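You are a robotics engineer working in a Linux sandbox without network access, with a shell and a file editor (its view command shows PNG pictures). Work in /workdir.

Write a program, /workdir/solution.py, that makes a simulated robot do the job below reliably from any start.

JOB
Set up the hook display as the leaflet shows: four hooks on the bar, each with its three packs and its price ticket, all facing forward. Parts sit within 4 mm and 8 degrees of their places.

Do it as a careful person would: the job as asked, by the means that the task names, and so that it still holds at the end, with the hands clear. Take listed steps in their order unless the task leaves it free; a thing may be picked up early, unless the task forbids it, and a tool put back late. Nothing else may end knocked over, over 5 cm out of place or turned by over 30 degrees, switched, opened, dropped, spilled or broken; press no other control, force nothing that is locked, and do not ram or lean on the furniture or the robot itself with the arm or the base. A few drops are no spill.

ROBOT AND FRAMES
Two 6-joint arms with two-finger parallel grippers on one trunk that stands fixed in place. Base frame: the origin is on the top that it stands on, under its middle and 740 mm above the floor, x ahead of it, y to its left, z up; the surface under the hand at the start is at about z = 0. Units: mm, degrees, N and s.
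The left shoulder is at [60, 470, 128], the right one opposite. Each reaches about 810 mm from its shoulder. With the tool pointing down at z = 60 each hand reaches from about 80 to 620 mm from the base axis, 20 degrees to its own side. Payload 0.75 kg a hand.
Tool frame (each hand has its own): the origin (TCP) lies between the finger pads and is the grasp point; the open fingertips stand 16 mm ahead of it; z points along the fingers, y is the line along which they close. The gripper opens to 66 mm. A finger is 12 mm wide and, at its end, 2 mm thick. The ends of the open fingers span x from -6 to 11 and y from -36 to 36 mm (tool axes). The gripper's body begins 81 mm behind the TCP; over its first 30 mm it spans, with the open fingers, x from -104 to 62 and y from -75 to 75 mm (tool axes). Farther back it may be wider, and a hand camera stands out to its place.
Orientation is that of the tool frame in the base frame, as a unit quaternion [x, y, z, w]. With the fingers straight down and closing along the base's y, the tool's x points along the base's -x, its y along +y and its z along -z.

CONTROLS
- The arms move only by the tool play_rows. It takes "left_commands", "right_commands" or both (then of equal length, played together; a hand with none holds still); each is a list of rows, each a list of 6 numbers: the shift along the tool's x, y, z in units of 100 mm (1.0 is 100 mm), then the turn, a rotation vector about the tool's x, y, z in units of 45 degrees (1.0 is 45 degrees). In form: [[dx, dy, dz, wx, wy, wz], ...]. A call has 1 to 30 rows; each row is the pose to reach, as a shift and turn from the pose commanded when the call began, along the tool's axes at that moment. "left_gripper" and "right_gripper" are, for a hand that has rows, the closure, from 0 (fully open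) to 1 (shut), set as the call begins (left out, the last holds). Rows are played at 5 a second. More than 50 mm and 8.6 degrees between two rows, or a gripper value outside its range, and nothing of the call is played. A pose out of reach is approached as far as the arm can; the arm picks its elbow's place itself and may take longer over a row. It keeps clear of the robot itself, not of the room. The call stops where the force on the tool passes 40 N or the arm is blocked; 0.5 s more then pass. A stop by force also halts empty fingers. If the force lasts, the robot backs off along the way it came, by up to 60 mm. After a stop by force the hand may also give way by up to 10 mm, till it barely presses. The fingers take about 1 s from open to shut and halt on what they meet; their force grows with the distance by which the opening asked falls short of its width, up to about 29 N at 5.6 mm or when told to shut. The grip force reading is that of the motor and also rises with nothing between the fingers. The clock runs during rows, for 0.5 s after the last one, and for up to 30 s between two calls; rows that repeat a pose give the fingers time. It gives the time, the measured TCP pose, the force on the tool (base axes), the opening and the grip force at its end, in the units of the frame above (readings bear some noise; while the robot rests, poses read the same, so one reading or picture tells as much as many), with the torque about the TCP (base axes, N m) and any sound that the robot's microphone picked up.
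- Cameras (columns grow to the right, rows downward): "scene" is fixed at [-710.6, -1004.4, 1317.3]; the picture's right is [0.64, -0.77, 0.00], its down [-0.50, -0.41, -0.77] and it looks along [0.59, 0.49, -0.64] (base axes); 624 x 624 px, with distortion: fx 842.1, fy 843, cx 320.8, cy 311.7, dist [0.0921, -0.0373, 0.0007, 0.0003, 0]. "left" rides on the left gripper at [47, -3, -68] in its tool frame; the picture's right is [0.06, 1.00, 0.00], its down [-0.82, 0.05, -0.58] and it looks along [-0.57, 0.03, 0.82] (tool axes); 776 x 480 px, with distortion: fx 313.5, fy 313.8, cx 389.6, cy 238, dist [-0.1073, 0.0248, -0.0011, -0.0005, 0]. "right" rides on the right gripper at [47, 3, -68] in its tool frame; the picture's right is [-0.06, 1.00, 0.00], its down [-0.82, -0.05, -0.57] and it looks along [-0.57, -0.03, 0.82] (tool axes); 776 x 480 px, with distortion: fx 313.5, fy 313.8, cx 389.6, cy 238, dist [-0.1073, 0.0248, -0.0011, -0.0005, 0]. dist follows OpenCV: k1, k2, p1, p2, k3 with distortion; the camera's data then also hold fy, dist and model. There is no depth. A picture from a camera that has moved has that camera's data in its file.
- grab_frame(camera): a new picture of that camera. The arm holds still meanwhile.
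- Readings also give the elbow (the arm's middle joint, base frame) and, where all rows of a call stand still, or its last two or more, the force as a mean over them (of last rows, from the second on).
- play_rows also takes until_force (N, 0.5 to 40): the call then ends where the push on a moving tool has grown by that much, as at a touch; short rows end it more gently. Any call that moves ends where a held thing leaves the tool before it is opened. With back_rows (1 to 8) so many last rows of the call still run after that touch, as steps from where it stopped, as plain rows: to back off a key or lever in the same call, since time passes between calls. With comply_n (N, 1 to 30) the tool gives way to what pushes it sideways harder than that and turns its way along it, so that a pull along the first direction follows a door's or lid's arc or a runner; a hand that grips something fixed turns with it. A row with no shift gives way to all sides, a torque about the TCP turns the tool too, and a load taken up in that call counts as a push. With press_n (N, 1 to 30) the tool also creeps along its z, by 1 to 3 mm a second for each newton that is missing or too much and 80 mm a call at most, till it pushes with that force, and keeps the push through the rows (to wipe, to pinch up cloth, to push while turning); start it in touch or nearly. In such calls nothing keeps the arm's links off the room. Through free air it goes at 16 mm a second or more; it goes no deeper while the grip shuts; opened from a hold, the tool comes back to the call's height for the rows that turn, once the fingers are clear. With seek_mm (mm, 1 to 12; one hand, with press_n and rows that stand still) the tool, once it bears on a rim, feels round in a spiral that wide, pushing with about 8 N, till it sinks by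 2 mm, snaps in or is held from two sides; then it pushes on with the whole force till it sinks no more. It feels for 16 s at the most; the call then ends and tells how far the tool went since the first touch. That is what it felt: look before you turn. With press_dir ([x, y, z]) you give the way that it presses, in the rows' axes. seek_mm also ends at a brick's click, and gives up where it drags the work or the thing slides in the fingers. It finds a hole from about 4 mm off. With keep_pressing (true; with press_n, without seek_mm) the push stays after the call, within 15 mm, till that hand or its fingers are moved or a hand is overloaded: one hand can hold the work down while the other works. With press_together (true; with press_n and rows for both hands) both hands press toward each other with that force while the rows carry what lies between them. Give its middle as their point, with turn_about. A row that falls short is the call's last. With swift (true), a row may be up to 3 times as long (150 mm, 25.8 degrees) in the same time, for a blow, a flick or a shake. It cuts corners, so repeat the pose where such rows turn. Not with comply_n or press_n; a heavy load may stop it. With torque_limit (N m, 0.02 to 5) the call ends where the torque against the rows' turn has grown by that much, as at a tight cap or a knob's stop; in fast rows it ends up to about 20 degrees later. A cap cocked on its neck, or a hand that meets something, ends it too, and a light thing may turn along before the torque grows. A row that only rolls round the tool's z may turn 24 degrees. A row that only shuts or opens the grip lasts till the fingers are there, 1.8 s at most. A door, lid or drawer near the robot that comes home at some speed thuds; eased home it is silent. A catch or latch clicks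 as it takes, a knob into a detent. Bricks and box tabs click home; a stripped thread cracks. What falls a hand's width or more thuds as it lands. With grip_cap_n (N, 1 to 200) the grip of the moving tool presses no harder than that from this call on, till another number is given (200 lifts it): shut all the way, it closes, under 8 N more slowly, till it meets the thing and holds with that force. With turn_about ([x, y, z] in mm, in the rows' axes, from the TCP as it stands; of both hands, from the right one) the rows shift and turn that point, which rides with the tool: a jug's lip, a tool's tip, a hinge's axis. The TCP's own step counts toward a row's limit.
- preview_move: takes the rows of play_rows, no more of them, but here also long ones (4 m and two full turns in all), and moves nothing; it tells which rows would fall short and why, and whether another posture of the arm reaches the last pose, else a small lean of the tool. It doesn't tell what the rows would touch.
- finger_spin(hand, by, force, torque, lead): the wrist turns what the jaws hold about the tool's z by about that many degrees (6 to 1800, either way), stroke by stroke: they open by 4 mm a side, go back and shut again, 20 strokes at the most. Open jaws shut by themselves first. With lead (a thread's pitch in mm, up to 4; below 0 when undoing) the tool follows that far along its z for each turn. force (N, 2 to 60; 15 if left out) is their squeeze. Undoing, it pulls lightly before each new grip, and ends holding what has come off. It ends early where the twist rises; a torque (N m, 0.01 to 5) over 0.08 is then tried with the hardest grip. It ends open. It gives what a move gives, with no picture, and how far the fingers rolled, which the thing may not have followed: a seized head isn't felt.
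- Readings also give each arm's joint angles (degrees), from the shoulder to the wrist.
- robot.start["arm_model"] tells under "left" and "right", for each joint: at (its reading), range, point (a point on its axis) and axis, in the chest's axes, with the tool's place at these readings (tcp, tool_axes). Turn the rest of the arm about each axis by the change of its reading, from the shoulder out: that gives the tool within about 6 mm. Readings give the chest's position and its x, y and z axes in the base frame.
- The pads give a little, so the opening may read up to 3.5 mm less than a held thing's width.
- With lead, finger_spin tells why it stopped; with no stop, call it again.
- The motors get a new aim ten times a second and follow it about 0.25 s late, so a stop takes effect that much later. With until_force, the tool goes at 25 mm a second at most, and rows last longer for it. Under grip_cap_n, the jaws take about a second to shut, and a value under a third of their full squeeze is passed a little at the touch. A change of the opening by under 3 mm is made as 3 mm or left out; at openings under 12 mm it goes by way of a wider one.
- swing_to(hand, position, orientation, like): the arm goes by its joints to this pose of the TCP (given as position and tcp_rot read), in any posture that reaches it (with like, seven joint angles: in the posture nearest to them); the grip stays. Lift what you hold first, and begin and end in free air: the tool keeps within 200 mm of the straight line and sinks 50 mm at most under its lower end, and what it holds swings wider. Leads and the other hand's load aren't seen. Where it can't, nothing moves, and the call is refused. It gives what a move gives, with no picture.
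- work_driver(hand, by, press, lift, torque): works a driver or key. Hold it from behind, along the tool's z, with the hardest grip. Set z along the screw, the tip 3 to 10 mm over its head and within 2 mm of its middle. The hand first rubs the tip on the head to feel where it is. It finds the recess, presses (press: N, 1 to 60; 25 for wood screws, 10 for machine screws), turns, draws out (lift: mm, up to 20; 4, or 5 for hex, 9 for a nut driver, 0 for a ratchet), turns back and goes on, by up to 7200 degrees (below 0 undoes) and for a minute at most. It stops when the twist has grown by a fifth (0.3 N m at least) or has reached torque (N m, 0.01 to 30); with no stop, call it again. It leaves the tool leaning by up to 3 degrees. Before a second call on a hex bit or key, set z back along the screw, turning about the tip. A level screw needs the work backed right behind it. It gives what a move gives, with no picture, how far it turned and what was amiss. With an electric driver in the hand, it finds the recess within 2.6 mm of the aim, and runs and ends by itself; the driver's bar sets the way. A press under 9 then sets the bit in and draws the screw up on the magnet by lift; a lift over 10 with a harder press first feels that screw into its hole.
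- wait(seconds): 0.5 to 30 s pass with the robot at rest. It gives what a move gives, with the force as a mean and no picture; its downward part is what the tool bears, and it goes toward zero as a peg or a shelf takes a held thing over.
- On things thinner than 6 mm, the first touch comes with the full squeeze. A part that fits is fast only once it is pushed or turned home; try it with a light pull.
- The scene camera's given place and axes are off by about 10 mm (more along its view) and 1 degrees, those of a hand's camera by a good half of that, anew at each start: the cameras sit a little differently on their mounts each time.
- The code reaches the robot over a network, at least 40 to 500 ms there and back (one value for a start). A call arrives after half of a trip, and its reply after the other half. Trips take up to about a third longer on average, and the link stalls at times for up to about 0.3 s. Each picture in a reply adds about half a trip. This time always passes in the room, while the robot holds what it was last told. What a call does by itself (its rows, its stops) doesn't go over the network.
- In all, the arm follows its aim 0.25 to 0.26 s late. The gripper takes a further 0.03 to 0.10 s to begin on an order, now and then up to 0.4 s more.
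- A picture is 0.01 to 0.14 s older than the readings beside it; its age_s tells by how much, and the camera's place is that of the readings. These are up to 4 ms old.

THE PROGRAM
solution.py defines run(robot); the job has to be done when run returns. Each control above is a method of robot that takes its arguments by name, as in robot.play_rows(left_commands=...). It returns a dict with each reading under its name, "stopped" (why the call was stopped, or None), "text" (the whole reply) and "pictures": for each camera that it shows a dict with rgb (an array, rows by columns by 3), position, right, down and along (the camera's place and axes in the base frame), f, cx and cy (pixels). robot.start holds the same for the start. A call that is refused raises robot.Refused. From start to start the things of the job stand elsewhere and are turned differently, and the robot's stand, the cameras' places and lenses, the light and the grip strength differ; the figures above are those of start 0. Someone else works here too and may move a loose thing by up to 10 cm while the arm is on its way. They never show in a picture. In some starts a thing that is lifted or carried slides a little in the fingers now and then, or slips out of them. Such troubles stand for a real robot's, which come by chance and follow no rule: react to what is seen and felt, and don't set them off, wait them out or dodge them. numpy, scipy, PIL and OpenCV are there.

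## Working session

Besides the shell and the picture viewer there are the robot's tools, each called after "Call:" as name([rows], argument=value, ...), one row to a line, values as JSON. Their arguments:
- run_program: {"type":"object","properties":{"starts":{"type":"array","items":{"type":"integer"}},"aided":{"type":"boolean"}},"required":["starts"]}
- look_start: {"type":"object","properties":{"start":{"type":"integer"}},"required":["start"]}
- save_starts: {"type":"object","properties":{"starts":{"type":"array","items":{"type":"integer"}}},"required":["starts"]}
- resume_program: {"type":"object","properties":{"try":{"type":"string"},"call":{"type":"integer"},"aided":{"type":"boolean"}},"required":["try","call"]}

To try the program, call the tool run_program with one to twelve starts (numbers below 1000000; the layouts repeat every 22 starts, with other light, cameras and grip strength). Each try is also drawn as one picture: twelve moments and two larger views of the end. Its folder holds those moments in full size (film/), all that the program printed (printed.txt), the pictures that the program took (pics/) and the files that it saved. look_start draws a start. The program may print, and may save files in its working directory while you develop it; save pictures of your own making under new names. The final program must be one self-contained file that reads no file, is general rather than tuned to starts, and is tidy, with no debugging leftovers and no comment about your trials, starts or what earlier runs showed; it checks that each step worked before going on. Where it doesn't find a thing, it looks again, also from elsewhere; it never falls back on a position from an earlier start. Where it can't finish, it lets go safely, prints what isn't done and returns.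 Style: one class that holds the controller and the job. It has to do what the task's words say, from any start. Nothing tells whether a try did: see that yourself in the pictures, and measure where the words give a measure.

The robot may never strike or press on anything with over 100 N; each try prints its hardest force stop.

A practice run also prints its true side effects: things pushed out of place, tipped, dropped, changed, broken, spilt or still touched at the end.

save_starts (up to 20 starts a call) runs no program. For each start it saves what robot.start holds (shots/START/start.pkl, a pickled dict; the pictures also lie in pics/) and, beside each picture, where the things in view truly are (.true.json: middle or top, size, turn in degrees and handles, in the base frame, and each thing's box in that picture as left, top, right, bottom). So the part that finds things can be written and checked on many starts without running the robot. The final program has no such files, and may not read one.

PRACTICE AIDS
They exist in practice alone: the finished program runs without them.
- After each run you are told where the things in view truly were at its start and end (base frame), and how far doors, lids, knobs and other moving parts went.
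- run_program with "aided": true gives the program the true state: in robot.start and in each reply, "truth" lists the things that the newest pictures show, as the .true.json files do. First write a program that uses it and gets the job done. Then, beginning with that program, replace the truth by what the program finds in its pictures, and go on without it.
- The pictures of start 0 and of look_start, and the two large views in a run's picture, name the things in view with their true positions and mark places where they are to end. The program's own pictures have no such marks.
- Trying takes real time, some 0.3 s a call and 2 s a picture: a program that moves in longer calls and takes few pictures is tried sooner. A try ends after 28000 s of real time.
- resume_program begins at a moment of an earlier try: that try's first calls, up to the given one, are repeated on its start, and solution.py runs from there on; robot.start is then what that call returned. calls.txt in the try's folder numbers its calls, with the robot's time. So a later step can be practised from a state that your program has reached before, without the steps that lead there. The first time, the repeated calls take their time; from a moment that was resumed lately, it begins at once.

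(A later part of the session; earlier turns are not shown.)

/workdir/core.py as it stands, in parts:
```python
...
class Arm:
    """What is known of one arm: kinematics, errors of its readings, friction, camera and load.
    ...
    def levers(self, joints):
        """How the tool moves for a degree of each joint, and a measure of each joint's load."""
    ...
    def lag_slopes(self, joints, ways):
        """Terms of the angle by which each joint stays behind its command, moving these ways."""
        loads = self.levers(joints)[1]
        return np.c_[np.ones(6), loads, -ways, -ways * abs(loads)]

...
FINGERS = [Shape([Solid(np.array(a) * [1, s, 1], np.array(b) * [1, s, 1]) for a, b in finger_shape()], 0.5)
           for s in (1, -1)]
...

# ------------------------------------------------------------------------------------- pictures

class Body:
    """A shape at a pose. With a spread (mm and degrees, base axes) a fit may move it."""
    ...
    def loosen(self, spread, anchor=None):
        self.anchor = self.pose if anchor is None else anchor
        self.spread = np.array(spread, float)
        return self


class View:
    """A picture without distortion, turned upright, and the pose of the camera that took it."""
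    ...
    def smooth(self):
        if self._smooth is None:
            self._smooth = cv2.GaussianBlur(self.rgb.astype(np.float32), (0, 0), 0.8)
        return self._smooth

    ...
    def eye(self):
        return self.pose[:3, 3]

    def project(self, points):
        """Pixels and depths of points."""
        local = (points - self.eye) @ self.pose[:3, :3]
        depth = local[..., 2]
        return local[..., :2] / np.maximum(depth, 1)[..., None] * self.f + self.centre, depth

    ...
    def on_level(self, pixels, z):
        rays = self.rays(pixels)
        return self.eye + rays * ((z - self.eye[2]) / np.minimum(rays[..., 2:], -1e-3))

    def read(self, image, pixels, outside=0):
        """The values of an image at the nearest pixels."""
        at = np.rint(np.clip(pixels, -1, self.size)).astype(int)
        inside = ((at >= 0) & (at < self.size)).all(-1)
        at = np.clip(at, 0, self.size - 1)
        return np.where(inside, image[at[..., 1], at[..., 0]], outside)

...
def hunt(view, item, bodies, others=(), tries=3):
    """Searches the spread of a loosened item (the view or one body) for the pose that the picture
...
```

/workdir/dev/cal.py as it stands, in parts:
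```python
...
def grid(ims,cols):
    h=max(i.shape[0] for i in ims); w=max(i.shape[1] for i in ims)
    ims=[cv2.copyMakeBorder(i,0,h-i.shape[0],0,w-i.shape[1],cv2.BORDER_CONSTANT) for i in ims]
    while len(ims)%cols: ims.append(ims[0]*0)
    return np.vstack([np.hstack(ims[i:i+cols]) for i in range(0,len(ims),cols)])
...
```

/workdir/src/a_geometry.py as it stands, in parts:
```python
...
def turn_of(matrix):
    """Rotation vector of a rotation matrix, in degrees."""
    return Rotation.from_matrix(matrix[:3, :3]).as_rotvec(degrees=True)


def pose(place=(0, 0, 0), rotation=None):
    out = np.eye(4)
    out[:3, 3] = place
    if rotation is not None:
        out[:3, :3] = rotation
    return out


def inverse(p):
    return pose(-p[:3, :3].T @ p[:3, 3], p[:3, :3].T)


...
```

Call:
run_program(starts=[0,10], aided=true)

```text
start 0: the program ran to its end; ended at 412 s after 273 calls; force stops 0; side effects: none; picture: runs/009_start0/film.png
truly, at the start (base frame, mm): display hook middle [604.0, 237.0, 23.0], turned -105.0 degrees; green price ticket middle [412.0, -428.0, 27.0], turned -90.0 degrees; scourer pack middle [70.0, -324.0, 52.0], turned -51.0 degrees; scourer pack middle [161.0, -34.0, 52.0], turned -92.0 degrees; scourer pack middle [202.0, -127.0, 52.0], turned 69.0 degrees; display hook middle [269.0, 310.0, 23.0], turned 23.0 degrees; blue price ticket middle [412.0, -332.0, 27.0], turned -90.0 degrees; rim block pack middle [361.0, 434.0, 62.0], turned 140.0 degrees; rim block pack middle [339.0, 0.0, 62.0], turned 133.0 degrees; rim block pack middle [259.0, 432.0, 62.0], turned 94.0 degrees; display hook middle [77.0, 172.0, 23.0], turned -74.0 degrees; red price ticket middle [468.0, -428.0, 27.0], turned -90.0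 degrees; lint sheet pack middle [248.0, -274.0, 67.0], turned -112.0 degrees; lint sheet pack middle [153.0, 322.0, 67.0], turned -76.0 degrees; lint sheet pack middle [425.0, 407.0, 67.0], turned 55.0 degrees; display hook middle [302.0, 99.0, 23.0], turned 38.0 degrees
truly, at the end (base frame, mm): display hook middle [604.0, 237.0, 23.0], turned -105.0 degrees; green price ticket middle [412.0, -428.0, 27.0], turned -90.0 degrees; scourer pack middle [70.0, -324.0, 52.0], turned -51.0 degrees; scourer pack middle [161.0, -34.0, 52.0], turned -92.0 degrees; scourer pack middle [202.0, -127.0, 52.0], turned 69.0 degrees; display hook middle [269.0, 310.0, 23.0], turned 23.0 degrees; blue price ticket middle [412.0, -332.0, 27.0], turned -90.0 degrees; rim block pack middle [361.0, 434.0, 62.0], turned 140.0 degrees; rim block pack middle [339.0, 0.0, 62.0], turned 133.0 degrees; rim block pack middle [259.0, 432.0, 62.0], turned 94.0 degrees; display hook middle [77.0, 172.0, 23.0], turned -74.0 degrees; red price ticket middle [468.0, -428.0, 27.0], turned -90.0 degrees; lint sheet pack middle [248.0, -274.0, 67.0], turned -112.0 degrees; lint sheet pack middle [153.0, 322.0, 67.0], turned -76.0 degrees; lint sheet pack middle [425.0, 407.0, 67.0], turned 55.0 degrees; display hook middle [302.0, 99.0, 23.0], turned 38.0 degrees
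t 410.7

start 10: the program ran to its end; ended at 373 s after 273 calls; force stops 0; side effects: none; picture: runs/009_start10/film.png
truly, at the start (base frame, mm): display hook middle [191.0, 504.0, 23.0], turned -144.0 degrees; green price ticket middle [412.0, -328.0, 27.0], turned -90.0 degrees; scourer pack middle [89.0, -218.0, 52.0], turned -26.0 degrees; scourer pack middle [374.0, 515.0, 52.0], turned 35.0 degrees; scourer pack middle [314.0, -39.0, 52.0], turned -16.0 degrees; display hook middle [516.0, 467.0, 23.0], turned -22.0 degrees; blue price ticket middle [412.0, -232.0, 27.0], turned -90.0 degrees; rim block pack middle [331.0, 417.0, 62.0], turned 172.0 degrees; rim block pack middle [389.0, 59.0, 62.0], turned -70.0 degrees; rim block pack middle [522.0, 663.0, 62.0], turned 149.0 degrees; display hook middle [345.0, 637.0, 23.0], turned -115.0 degrees; red price ticket middle [468.0, -328.0, 27.0], turned -90.0 degrees; lint sheet pack middle [149.0, 12.0, 67.0], turned 101.0 degrees; lint sheet pack middle [243.0, 132.0, 67.0], turned -160.0 degrees; lint sheet pack middle [551.0, 294.0, 67.0], turned 52.0 degrees; display hook middle [562.0, 182.0, 23.0], turned -49.0 degrees
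truly, at the end (base frame, mm): display hook middle [191.0, 504.0, 23.0], turned -144.0 degrees; green price ticket middle [412.0, -328.0, 27.0], turned -90.0 degrees; scourer pack middle [89.0, -218.0, 52.0], turned -26.0 degrees; scourer pack middle [374.0, 515.0, 52.0], turned 35.0 degrees; scourer pack middle [314.0, -39.0, 52.0], turned -16.0 degrees; display hook middle [516.0, 467.0, 23.0], turned -22.0 degrees; blue price ticket middle [412.0, -232.0, 27.0], turned -90.0 degrees; rim block pack middle [331.0, 417.0, 62.0], turned 172.0 degrees; rim block pack middle [389.0, 59.0, 62.0], turned -70.0 degrees; rim block pack middle [522.0, 663.0, 62.0], turned 149.0 degrees; display hook middle [345.0, 637.0, 23.0], turned -115.0 degrees; red price ticket middle [468.0, -328.0, 27.0], turned -90.0 degrees; lint sheet pack middle [149.0, 12.0, 67.0], turned 101.0 degrees; lint sheet pack middle [243.0, 132.0, 67.0], turned -160.0 degrees; lint sheet pack middle [551.0, 294.0, 67.0], turned 52.0 degrees; display hook middle [562.0, 182.0, 23.0], turned -49.0 degrees
t 372.2
```

```bash
cd /workdir && cat > dev/an4.py <<'EOF'
from cal import *
np.set_printoptions(suppress=True,linewidth=200,precision=2)
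for s in(0,10):
    st=pickle.load(open(f'runs/009_start{s}/start.pkl','rb'));log,pics=pickle.load(open(f'runs/009_start{s}/log.pkl','rb'))
    for n in('left','right'):
        arm=Arm(n,st);L=[l for l in log if l[0]==n]
        print(s,n,{t:(len(e),np.percentile(e,[50,90]).round(1).tolist()) for t in('far','near','settle0','settle1','settle2','settle3') for e in [[np.linalg.norm(l[7][:3,3]-l[8][:3,3]) for l in L if l[1]==t]]})
        for j in range(6):
            A=[];y=[]
            for l in L:
                if abs(l[4][j])==1 and (l[6][j]-l[2][j])*l[4][j]>.04 and l[1]!='far' and l[1]:
                    A.append(arm.lag_slopes(l[6],l[4])[j]);y.append(l[6][j]-l[5][j])
            A=np.array(A);y=np.array(y);x=np.linalg.solve(A.T@A+np.eye(4)*1e-3,A.T@y);print('  ',j,len(y),x,(y-A@x).std().round(3))
        if n=='right' and s==10:
            for l in L[42:75]: print(l[1],'want',l[3]-l[2],'got',l[6]-l[2],'lag',l[6]-l[5],np.linalg.norm(l[7][:3,3]-l[8][:3,3]).round(1))
EOF
python dev/an4.py
```

```text
0 left {'far': (15, [3.7, 9.0]), 'near': (12, [3.0, 6.9]), 'settle0': (24, [1.4, 2.7]), 'settle1': (24, [1.1, 2.7]), 'settle2': (24, [1.1, 2.1]), 'settle3': (24, [1.0, 1.9])}
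   0 62 [0.77 0.   0.38 0.  ] 0.486
   1 83 [-0.73  0.85  0.14  0.49] 0.172
   2 77 [-0.53  0.94 -0.25  0.52] 0.275
   3 57 [-0.76 -1.19 -0.12  1.55] 0.345
   4 70 [-0.27  0.46  0.17 -0.1 ] 0.196
   5 49 [0.57 0.   0.36 0.  ] 0.437
0 right {'far': (15, [3.9, 7.8]), 'near': (12, [2.2, 4.4]), 'settle0': (24, [1.7, 3.2]), 'settle1': (24, [1.2, 2.7]), 'settle2': (23, [1.3, 2.7]), 'settle3': (23, [1.0, 2.3])}
   0 68 [-0.05  0.    0.37  0.  ] 0.282
   1 69 [-0.65  1.28  0.16  0.47] 0.179
   2 70 [-0.56  0.5  -0.02  0.34] 0.405
   3 68 [0.05 0.13 0.02 0.43] 0.422
   4 68 [0.13 0.1  0.04 0.15] 0.3
   5 48 [0.04 0.   0.34 0.  ] 0.267
10 left {'far': (15, [2.6, 6.0]), 'near': (12, [2.2, 3.9]), 'settle0': (24, [1.1, 2.3]), 'settle1': (24, [1.1, 1.9]), 'settle2': (23, [1.2, 1.8]), 'settle3': (23, [0.9, 1.4])}
   0 60 [0.42 0.   0.43 0.  ] 0.38
   1 70 [-0.56  1.11  0.18  0.46] 0.15
   2 68 [ 0.22 -0.01  1.53 -0.93] 0.329
   3 60 [-0.31 -1.22  0.23 -0.33] 0.359
   4 67 [-0.06  0.55  0.08 -0.08] 0.254
   5 47 [0.21 0.   0.25 0.  ] 0.327
10 right {'far': (15, [2.6, 4.0]), 'near': (12, [1.5, 2.8]), 'settle0': (24, [1.3, 2.2]), 'settle1': (24, [0.9, 1.8]), 'settle2': (24, [1.1, 2.2]), 'settle3': (24, [1.1, 1.9])}
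   0 56 [0.25 0.   0.32 0.  ] 0.23
   1 75 [-0.44  1.32  0.12  0.5 ] 0.147
   2 74 [ 0.23 -0.03  1.16 -0.61] 0.232
   3 70 [-0.67  0.23  0.2   0.02] 0.344
   4 73 [0.16 0.34 0.06 0.01] 0.248
   5 58 [0.18 0.   0.24 0.  ] 0.274
far want [  6.26  12.   -21.49 -56.94  24.96 100.79] got [  6.39  12.18 -21.77 -57.23  25.45 100.91] lag [ 0.1   0.16  0.54 -0.46  0.28  0.09] 0.7
near want [-0.13 -1.02  7.12 -0.18 -5.3   3.48] got [ 0.04 -1.08  7.11 -0.08 -4.72  3.23] lag [ 0.58  0.99 -0.15 -0.4   0.42 -0.18] 2.1
settle0 want [-0.16  0.06  0.01 -0.1  -0.58  0.25] got [-0.09 -0.02  0.05  0.03 -0.56  0.13] lag [ 0.63  0.03  0.26 -0.29  0.39 -0.23] 0.9
settle1 want [-0.07  0.08 -0.03 -0.13 -0.01  0.12] got [-0.04  0.17 -0.34 -0.04  0.28  0.05] lag [ 0.65  0.14  0.3  -0.24  0.61 -0.27] 0.9
settle2 want [-0.04 -0.09  0.31 -0.08 -0.29  0.07] got [-0.04 -0.06  0.08 -0.12 -0.1   0.03] lag [ 0.64  1.04 -0.44 -0.3   0.58  0.07] 1.1
settle3 want [ 0.   -0.03  0.23  0.04 -0.19  0.03] got [-0.04  0.01  0.14  0.13 -0.08  0.  ] lag [ 0.34  1.08 -0.49 -0.31  0.64  0.08] 0.2
settle0 want [ 0.12  0.22 -0.08 -0.11 -0.14  0.15] got [ 0.06  0.16 -0.01 -0.03 -0.09  0.14] lag [ 0.07  0.08  0.35 -0.21  0.67 -0.26] 0.7
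settle1 want [ 0.06  0.06 -0.07 -0.08 -0.06  0.01] got [-0.06  0.11 -0.19 -0.04 -0.31 -0.1 ] lag [-0.05  0.13  0.23 -0.18  0.26 -0.01] 1.3
settle2 want [ 0.12 -0.05  0.12 -0.05  0.25  0.11] got [ 0.06 -0.02  0.39 -0.13  0.03  0.06] lag [-0.08  1.11 -0.21 -0.42  0.14 -0.3 ] 1.6
settle3 want [ 0.06 -0.03 -0.27  0.09  0.22  0.05] got [-0.01  0.07 -0.43  0.18  0.75 -0.03] lag [-0.14  1.21  0.15 -0.37  0.68 -0.  ] 1.4
far want [ 24.79  14.28 -19.84  -4.78  22.32  19.16] got [ 24.97  14.17 -19.5   -4.93  21.91  18.98] lag [ 0.06  0.25  0.49 -0.29  0.07 -0.48] 1.2
near want [-0.18 -0.78  6.75  0.92 -4.25  4.34] got [-0.3  -0.72  6.18  0.81 -4.04  4.39] lag [ 0.5   1.51 -0.75 -0.49  0.72 -0.38] 2.9
settle0 want [ 0.12 -0.06  0.57  0.11 -0.21 -0.05] got [ 0.08  0.01  0.74 -0.02 -0.28  0.22] lag [-0.04  1.57 -0.51 -0.59  0.63  0.27] 1.2
settle1 want [ 0.04 -0.07 -0.17  0.12  0.06 -0.27] got [-0.   -0.13  0.07  0.19  0.25 -0.24] lag [-0.07  1.49  0.61 -0.5   0.32  0.42] 1.7
settle2 want [ 0.04  0.06 -0.24 -0.06 -0.18 -0.02] got [-0.    0.02 -0.41 -0.01 -0.37 -0.01] lag [-0.1   0.24  0.41 -0.24  0.5   0.03] 1.3
settle3 want [ 0.04  0.04  0.17 -0.06  0.18 -0.01] got [-0.    0.28  0.1   0.01  0.36  0.  ] lag [-0.14  0.48 -0.62 -0.32  0.45  0.03] 1.6
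settle0 want [ 0.12 -0.48  0.37 -0.05 -0.18  0.09] got [ 0.16 -0.39  0.56  0.02 -0.15 -0.1 ] lag [-0.09  1.65 -0.42 -0.3   0.6  -0.18] 1.8
settle1 want [-0.04 -0.09 -0.19 -0.08 -0.03  0.19] got [ 0.02 -0.53  0.14 -0.31 -0.45  0.54] lag [ 0.53  1.2   0.83 -0.48  0.1  -0.04] 2.1
settle2 want [-0.06  0.44 -0.33  0.23  0.41 -0.35] got [-0.03 -0.01 -0.19  0.14 -0.   -0.23] lag [ 0.56 -0.14  0.92 -0.67  0.01  0.6 ] 2.7
settle3 want [-0.03  0.44 -0.14  0.1   0.41 -0.12] got [-0.03  0.54 -0.11  0.24  0.26 -0.21] lag [ 0.55  0.02  0.92 -0.52 -0.07  0.49] 1.4
far want [ -75.6   -35.86   36.01   83.35   -2.65 -182.88] got [ -75.9   -35.95   36.05   84.18   -3.11 -182.85] lag [ 0.26  0.2  -0.32 -0.6   0.02  0.55] 3.0
near want [ 0.29 -0.03  5.79 -1.06 -3.76 -3.9 ] got [ 0.01  0.03  5.92 -0.37 -3.67 -4.26] lag [-0.47 -0.19 -0.2  -0.05  0.14  0.18] 1.0
settle0 want [ 0.29 -0.06 -0.13 -0.69 -0.09  0.36] got [ 0.28 -0.01 -0.44 -0.57 -0.17  0.47] lag [-0.45  0.25  0.64  0.    0.03 -0.1 ] 2.1
settle1 want [ 0.   -0.04  0.31 -0.12  0.09 -0.11] got [-0.05  0.03  0.29 -0.22  0.23 -0.52] lag [-0.12  0.31 -0.3  -0.13  0.01 -0.12] 0.7
settle2 want [ 0.05 -0.07  0.02  0.1  -0.14  0.41] got [ 0.1  -0.06 -0.02  0.2  -0.17  0.15] lag [-0.4   0.3   0.15 -0.5   0.04 -0.45] 0.6
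settle3 want [-0.05 -0.01  0.04 -0.1   0.03  0.26] got [-0.2   0.02  0.1  -0.09 -0.06  0.25] lag [ 0.17 -0.15 -0.24 -0.08 -0.07 -0.41] 0.9
settle0 want [ 0.14  0.3  -0.55 -0.01  0.22  0.1 ] got [ 0.06  0.51 -0.53 -0.01  0.    0.42] lag [-0.51 -0.44  0.72 -0.29 -0.22  0.07] 1.8
settle1 want [ 0.07 -0.21 -0.02 -0.    0.22 -0.32] got [ 0.12 -0.15 -0.07 -0.01  0.4  -0.16] lag [-0.45  0.4   0.18 -0.3   0.    0.06] 0.5
settle2 want [-0.05 -0.07  0.05  0.01 -0.19 -0.16] got [-0.03 -0.04  0.07  0.07  0.08 -0.01] lag [ 0.2   0.41 -0.23 -0.24  0.33  0.19] 1.0
settle3 want [-0.02 -0.03 -0.02 -0.06 -0.27 -0.15] got [ 0.01 -0.21 -0.02 -0.   -0.52 -0.1 ] lag [-0.1   0.22  0.24 -0.24  0.05  0.2 ] 1.0
far want [ 64.25  40.8  -61.85 -50.02  -8.59 108.97] got [ 64.87  41.2  -62.92 -50.59  -7.8  108.87] lag [ 0.17  0.66 -0.35 -0.52  1.13 -0.41] 4.4
near want [-0.62 -2.67 10.51  0.39 -7.91  1.07] got [-0.3  -2.48 10.42 -0.17 -8.19  1.48] lag [ 0.64  1.7  -0.56 -0.82  0.74 -0.  ] 2.1
settle0 want [-0.32 -0.19  0.09  0.56  0.28 -0.4 ] got [-0.34 -0.14  0.29  0.46  0.35 -0.54] lag [ 0.57  1.71 -0.35 -0.85  0.55  0.15] 1.9
```

```bash
cd /workdir && cat > dev/an5.py <<'EOF'
from cal import *
np.set_printoptions(suppress=True,linewidth=200,precision=2)
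for s in range(0,24,3):
    st=pickle.load(open(f'shots/{s}/start.pkl','rb'));print(s,st['left_position'],st['left_tcp_rot'],st['right_position'],st['right_tcp_rot'])
RES=[]
for s in(0,10):
    st=pickle.load(open(f'runs/009_start{s}/start.pkl','rb'));log,pics=pickle.load(open(f'runs/009_start{s}/log.pkl','rb'))
    for n in('left','right'):
        arm=Arm(n,st);L=[l for l in log if l[0]==n and l[1]];p0=arm.read[:3,3]
        A=[];y=[];I=[]
        for l in L:
            Jm,_=arm.levers(l[6]);S=arm.lag_slopes(l[6],l[4])
            D=np.linalg.solve(Jm,np.hstack([np.eye(6)[:,:3],np.vstack([np.radians(np.cross(np.eye(3),l[8][:3,3]-p0)).T,np.eye(3)])]))
            for j in range(6):
                if abs(l[4][j])==1 and (l[6][j]-l[2][j])*l[4][j]>.06:
                    r=np.zeros(30);r[4*j:4*j+4]=S[j];r[24:]=D[j];A.append(r);y.append(l[6][j]-l[5][j]);I.append((j,abs(l[6][j]-l[2][j]),l[4][j],{'far':0,'near':1}.get(l[1],2)))
        A=np.array(A);y=np.array(y);I=np.array(I);x=np.linalg.solve(A.T@A/.15**2+np.diag(np.r_[[1/.3**2,1/.7**2,1/.5**2,1/.3**2]*6,[1/25]*3,[1]*3]),A.T@y/.15**2);r=y-A@x
        print(s,n,'delta',x[24:],'down',turn_of(np.diag([-1.,1,-1])@arm.read[:3,:3].T));print(x[:24].reshape(6,4).T);print('  res',[r[I[:,0]==j].std().round(2) for j in range(6)])
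        RES.append(np.c_[I,r*I[:,2]])
R=np.vstack(RES)
for j in range(6):
    print(j,[(k,len(e),e.mean().round(2),e.std().round(2)) for k,m in(('far',R[:,3]==0),('near',R[:,3]==1),('s<.2',(R[:,3]==2)&(R[:,1]<.2)),('s>.2',(R[:,3]==2)&(R[:,1]>.2))) for e in[R[(R[:,0]==j)&m,4]]])
EOF
python dev/an5.py | sed 's/np.float64//g'
```

```text
0 [278.6, 77.4, 307.5] [0.003, 1.0, 0.01, -0.005] [276.5, -221.1, 309.2] [-0.003, 1.0, -0.006, -0.006]
3 [300.1, 471.0, 323.8] [-0.001, 1.0, 0.0, -0.009] [300.1, -469.0, 323.9] [0.001, 1.0, -0.001, -0.009]
6 [396.6, 468.5, 301.9] [0.0, 1.0, 0.0, -0.01] [289.0, -203.7, 308.1] [-0.003, 1.0, -0.008, -0.008]
9 [396.8, 471.8, 302.9] [0.0, 1.0, 0.0, -0.01] [358.3, -362.4, 308.8] [0.0, 1.0, -0.004, -0.01]
12 [291.2, 45.5, 307.1] [0.002, 1.0, -0.027, 0.016] [396.3, -468.1, 292.2] [-0.001, 1.0, -0.001, -0.01]
15 [272.8, 96.1, 306.8] [0.003, 1.0, 0.01, -0.006] [288.7, -204.8, 308.4] [-0.002, 1.0, -0.008, -0.007]
18 [396.1, 470.5, 303.5] [-0.001, 1.0, 0.002, -0.011] [336.8, -359.5, 309.8] [-0.001, 1.0, -0.003, -0.008]
21 [282.4, 65.0, 307.1] [0.003, 1.0, 0.01, -0.005] [301.1, -186.1, 307.3] [-0.003, 1.0, -0.009, -0.008]
0 left delta [ 0.2   2.37  7.57 -1.03 -0.74  0.12] down [-1.15 -0.57  0.34]
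[[ 0.05 -0.05 -0.14 -0.28  0.11  0.07]
 [ 0.    0.98  0.57  0.44  0.13  0.  ]
 [ 0.24  0.17  0.22  0.03  0.16  0.24]
 [ 0.    0.45  0.14  0.39 -0.13  0.  ]]
  res [(0.2), (0.14), (0.25), (0.12), (0.22), (0.2)]
0 right delta [-0.94 -0.67  6.71  0.85 -0.6  -0.05] down [ 0.69 -0.69 -0.34]
[[ 0.   -0.01  0.25 -0.09 -0.17  0.02]
 [ 0.    1.11  0.4   0.54  0.29  0.  ]
 [ 0.28  0.21  0.36  0.07  0.06  0.32]
 [ 0.    0.41  0.01  0.11  0.01  0.  ]]
  res [(0.15), (0.18), (0.32), (0.2), (0.25), (0.23)]
10 left delta [-0.14  0.22  6.36 -1.02 -0.72 -0.01] down [-0.92 -0.8   0.11]
[[ 0.   -0.04 -0.29  0.09  0.1   0.  ]
 [ 0.    0.99  0.83  0.58  0.1   0.  ]
 [ 0.32  0.18  0.47  0.11  0.09  0.23]
 [ 0.    0.45 -0.02 -0.14 -0.07  0.  ]]
  res [(0.16), (0.12), (0.18), (0.18), (0.18), (0.19)]
10 right delta [-1.12 -0.13  3.56  0.09 -0.81 -0.06] down [ 0.   -1.03  0.34]
[[-0.01  0.11  0.03 -0.1   0.02 -0.06]
 [ 0.    0.96  0.42  0.55  0.47  0.  ]
 [ 0.28  0.16  0.68  0.15  0.07  0.28]
 [ 0.    0.44 -0.22 -0.03 -0.01  0.  ]]
  res [(0.13), (0.12), (0.19), (0.19), (0.19), (0.21)]
0 [('far', 60, (-0.0), (0.23)), ('near', 30, (-0.02), (0.14)), ('s<.2', 96, (-0.01), (0.13)), ('s>.2', 92, (0.02), (0.15))]
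1 [('far', 60, (-0.05), (0.17)), ('near', 47, (0.0), (0.15)), ('s<.2', 106, (-0.02), (0.12)), ('s>.2', 127, (0.04), (0.13))]
2 [('far', 60, (-0.06), (0.35)), ('near', 48, (-0.04), (0.22)), ('s<.2', 86, (-0.04), (0.18)), ('s>.2', 141, (0.06), (0.21))]
3 [('far', 51, (-0.03), (0.18)), ('near', 27, (-0.04), (0.19)), ('s<.2', 73, (-0.05), (0.14)), ('s>.2', 146, (0.04), (0.18))]
4 [('far', 56, (-0.01), (0.29)), ('near', 48, (-0.04), (0.21)), ('s<.2', 66, (-0.06), (0.15)), ('s>.2', 156, (0.04), (0.19))]
5 [('far', 58, (-0.07), (0.25)), ('near', 36, (-0.0), (0.2)), ('s<.2', 55, (-0.03), (0.14)), ('s>.2', 104, (0.06), (0.2))]
```

```bash
cd /workdir
cat > dev/hand.py <<'EOF'
from cal import *
np.set_printoptions(suppress=True,linewidth=200,precision=2)
st=pickle.load(open(f'runs/009_start10/start.pkl','rb'));log,pics=pickle.load(open(f'runs/009_start10/log.pkl','rb'))
FG=lambda w:[Body(FINGERS[0],pose([0,w/2,0])),Body(FINGERS[1],pose([0,-w/2,0]))]
mount={}
for n,p,A in pics[:2]:
    v=View(p,True);v.pose=inverse(A[n][0])@v.pose;v.loosen([6,6,6,.4,.4,.4]);print(hunt(v,v,FG(66)));mount[n]=v.pose
V=[]
for n,p,A in pics[2:]:
    v=View(p,True);v.pose=A[n][0]@mount[n];v.A=A;v.riders=[(b.shape,inverse(mount[n])@b.pose) for b in FG(66)];V.append(v)
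if __name__=='__main__':
    ims=[np.clip(255*(v.rgb[:,:,::-1]/255.)**(1/1.8),0,255).astype(np.uint8) for v in V]
    cv2.imwrite('tmp/a.png',grid([cv2.resize(i,None,fx=.6,fy=.6,interpolation=cv2.INTER_AREA) for i in ims],3))
EOF
python dev/hand.py
```

```text
1.0
1.0
```

View /workdir/tmp/a.png

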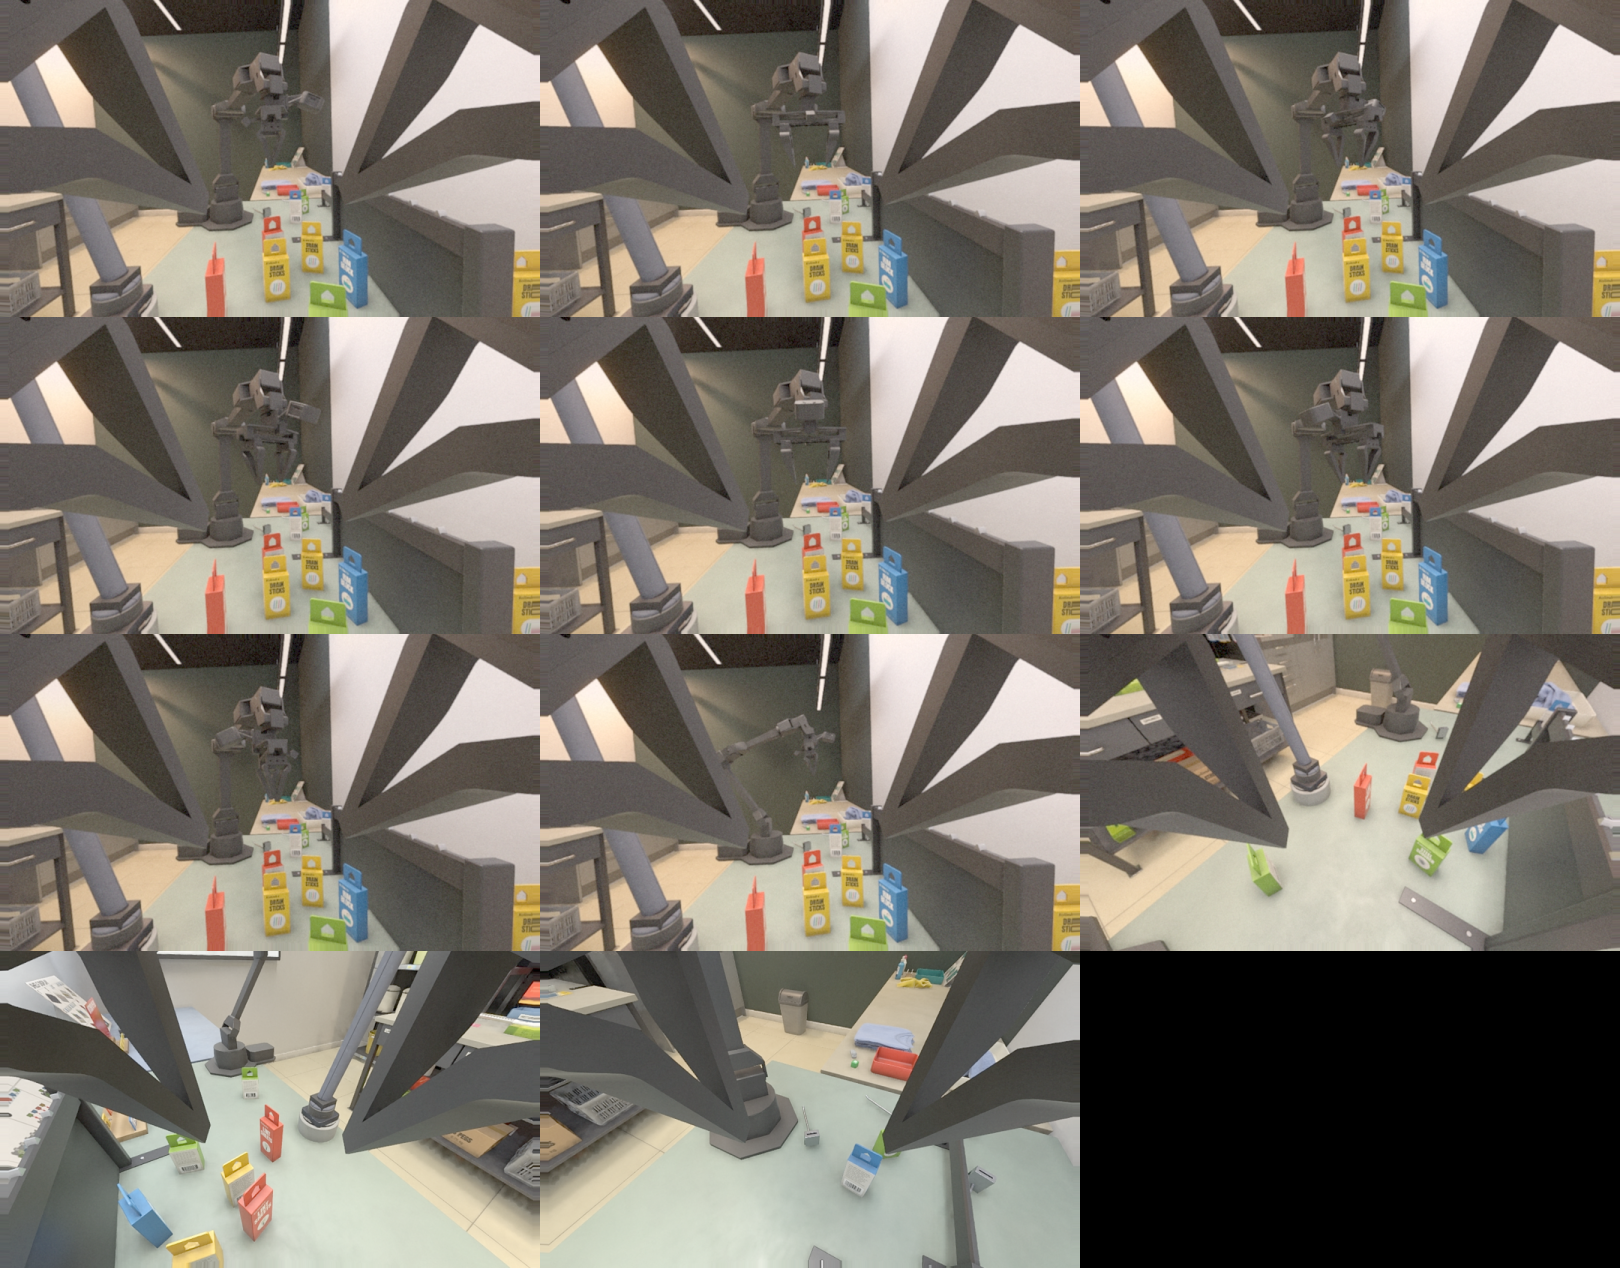

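```bash
cd /workdir && cat > dev/hand2.py <<'EOF'
from hand import *
def rect(v,O,U,W,ur,wr,s,step=20):
    uu,ww=np.meshgrid(np.arange(ur[0],ur[1],1/s),np.arange(wr[0],wr[1],1/s))
    px=v.project(O+uu[...,None]*U+ww[...,None]*W)[0].astype(np.float32)
    im=cv2.remap(v.rgb[:,:,::-1],px,None,cv2.INTER_CUBIC);im=np.clip(255*(im/255.)**(1/1.6),0,255).astype(np.uint8).copy()
    for u in range(ur[0],ur[1],step):
        for w in range(wr[0],wr[1],step): cv2.circle(im,(int((u-ur[0])*s),int((w-wr[0])*s)),1,(0,0,255) if u and w else (0,255,255),-1)
        if u%(2*step)==0: cv2.putText(im,str(u),(int((u-ur[0])*s),12),0,.4,(0,255,255))
    for w in range(wr[0],wr[1],2*step): cv2.putText(im,str(w),(0,int((w-wr[0])*s)+4),0,.4,(0,255,255))
    return im
ims=[]
for k,ax in((0,0),(1,1),(4,1)):
    v=V[k];T=v.A['left'][0];ims.append(rect(v,T[:3,3],T[:3,ax],T[:3,2],(-120,120),(-240,40),2.4))
ims.append(rect(V[8],np.zeros(3),X,Y,(-200,280),(-200,360),1.2,40))
ims.append(rect(V[10],np.zeros(3),X,Y,(-120,600),(280,880),.8,40))
ims.append(rect(V[9],np.zeros(3),X,-Z,(-320,160),(-520,40),1.2,40))
cv2.imwrite('tmp/a.png',grid(ims,3))
EOF
python dev/hand2.py
```

```text
1.0
1.0
```

View /workdir/tmp/a.png

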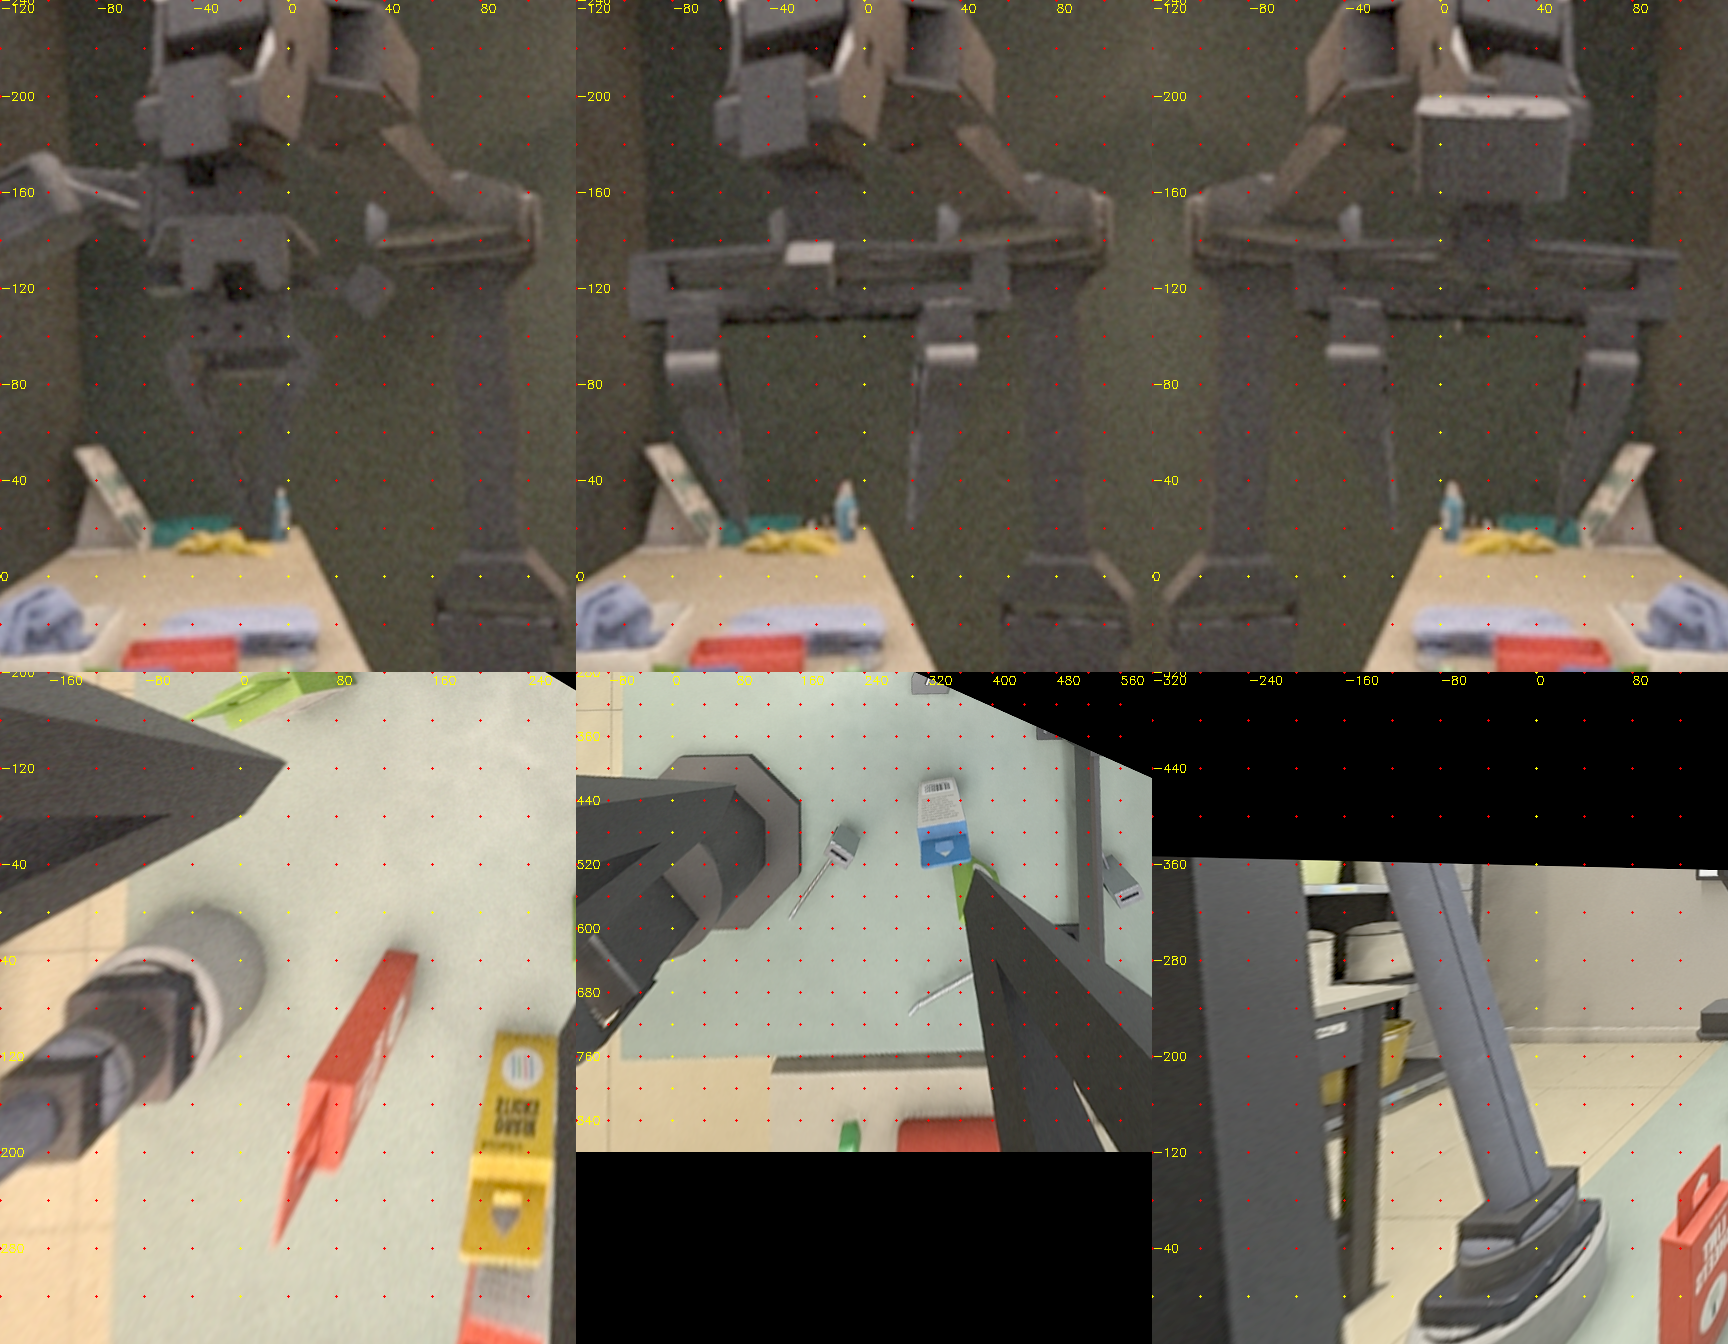

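```bash
cd /workdir && cat > dev/col.py <<'EOF'
from cal import *
np.set_printoptions(suppress=True,linewidth=200,precision=2)
H=np.zeros((256,360));H2=np.zeros((256,360))
for s in range(24):
    st=pickle.load(open(f'shots/{s}/start.pkl','rb'))
    for h in('left','right'):
        v=View(st['pictures'][h],True)
        uv=np.stack(np.meshgrid(np.arange(v.size[0]),np.arange(v.size[1])),-1)
        p=v.on_level(uv,0);m=(p[...,0]>0)&(p[...,0]<680)&(abs(p[...,1])<520)&v.valid&(v.smooth.max(2)>50)
        tb=np.median(v.smooth[m],0)
        if s%3==0: print(s,h,tb,tb/tb[1])
        for HH,im in((H,v.smooth),(H2,v.smooth*(tb[1]/tb*np.array([.88,1,.92])).astype(np.float32))):
            hsv=cv2.cvtColor(im/255,cv2.COLOR_RGB2HSV)[m]
            np.add.at(HH,((hsv[:,1]*255).astype(int),hsv[:,0].astype(int)%360),1)
im=np.hstack([np.log1p(x)/np.log1p(3000)*255 for x in(H,H2)]).clip(0,255).astype(np.uint8)
im=cv2.applyColorMap(cv2.resize(im,None,fx=2,fy=2),cv2.COLORMAP_JET)
for x in range(0,720,30): cv2.putText(im,str(x%360),(2*x,505),0,.4,(255,255,255))
for y in range(10): cv2.putText(im,str(y/10),(560,int(y*51)+4),0,.4,(255,255,255))
cv2.imwrite('tmp/a.png',im)
EOF
python dev/col.py
```

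```text
0 left [118.02 123.6  107.96] [0.95 1.   0.87]
0 right [146.16 156.7  140.24] [0.93 1.   0.89]
3 left [128.63 151.48 149.11] [0.85 1.   0.98]
3 right [129.67 141.04 132.46] [0.92 1.   0.94]
6 left [132.93 134.47 121.27] [0.99 1.   0.9 ]
6 right [150.83 159.33 147.38] [0.95 1.   0.92]
9 left [131.05 144.92 138.66] [0.9  1.   0.96]
9 right [147.13 163.24 165.46] [0.9  1.   1.01]
12 left [123.82 139.58 129.21] [0.89 1.   0.93]
12 right [129.61 138.56 126.53] [0.94 1.   0.91]
15 left [137.33 153.16 149.32] [0.9  1.   0.97]
15 right [118.61 133.38 131.05] [0.89 1.   0.98]
18 left [120.95 134.03 125.51] [0.9  1.   0.94]
18 right [110.44 130.32 129.51] [0.85 1.   0.99]
21 left [129.8  147.03 139.01] [0.88 1.   0.95]
21 right [118.02 127.37 119.61] [0.93 1.   0.94]
```

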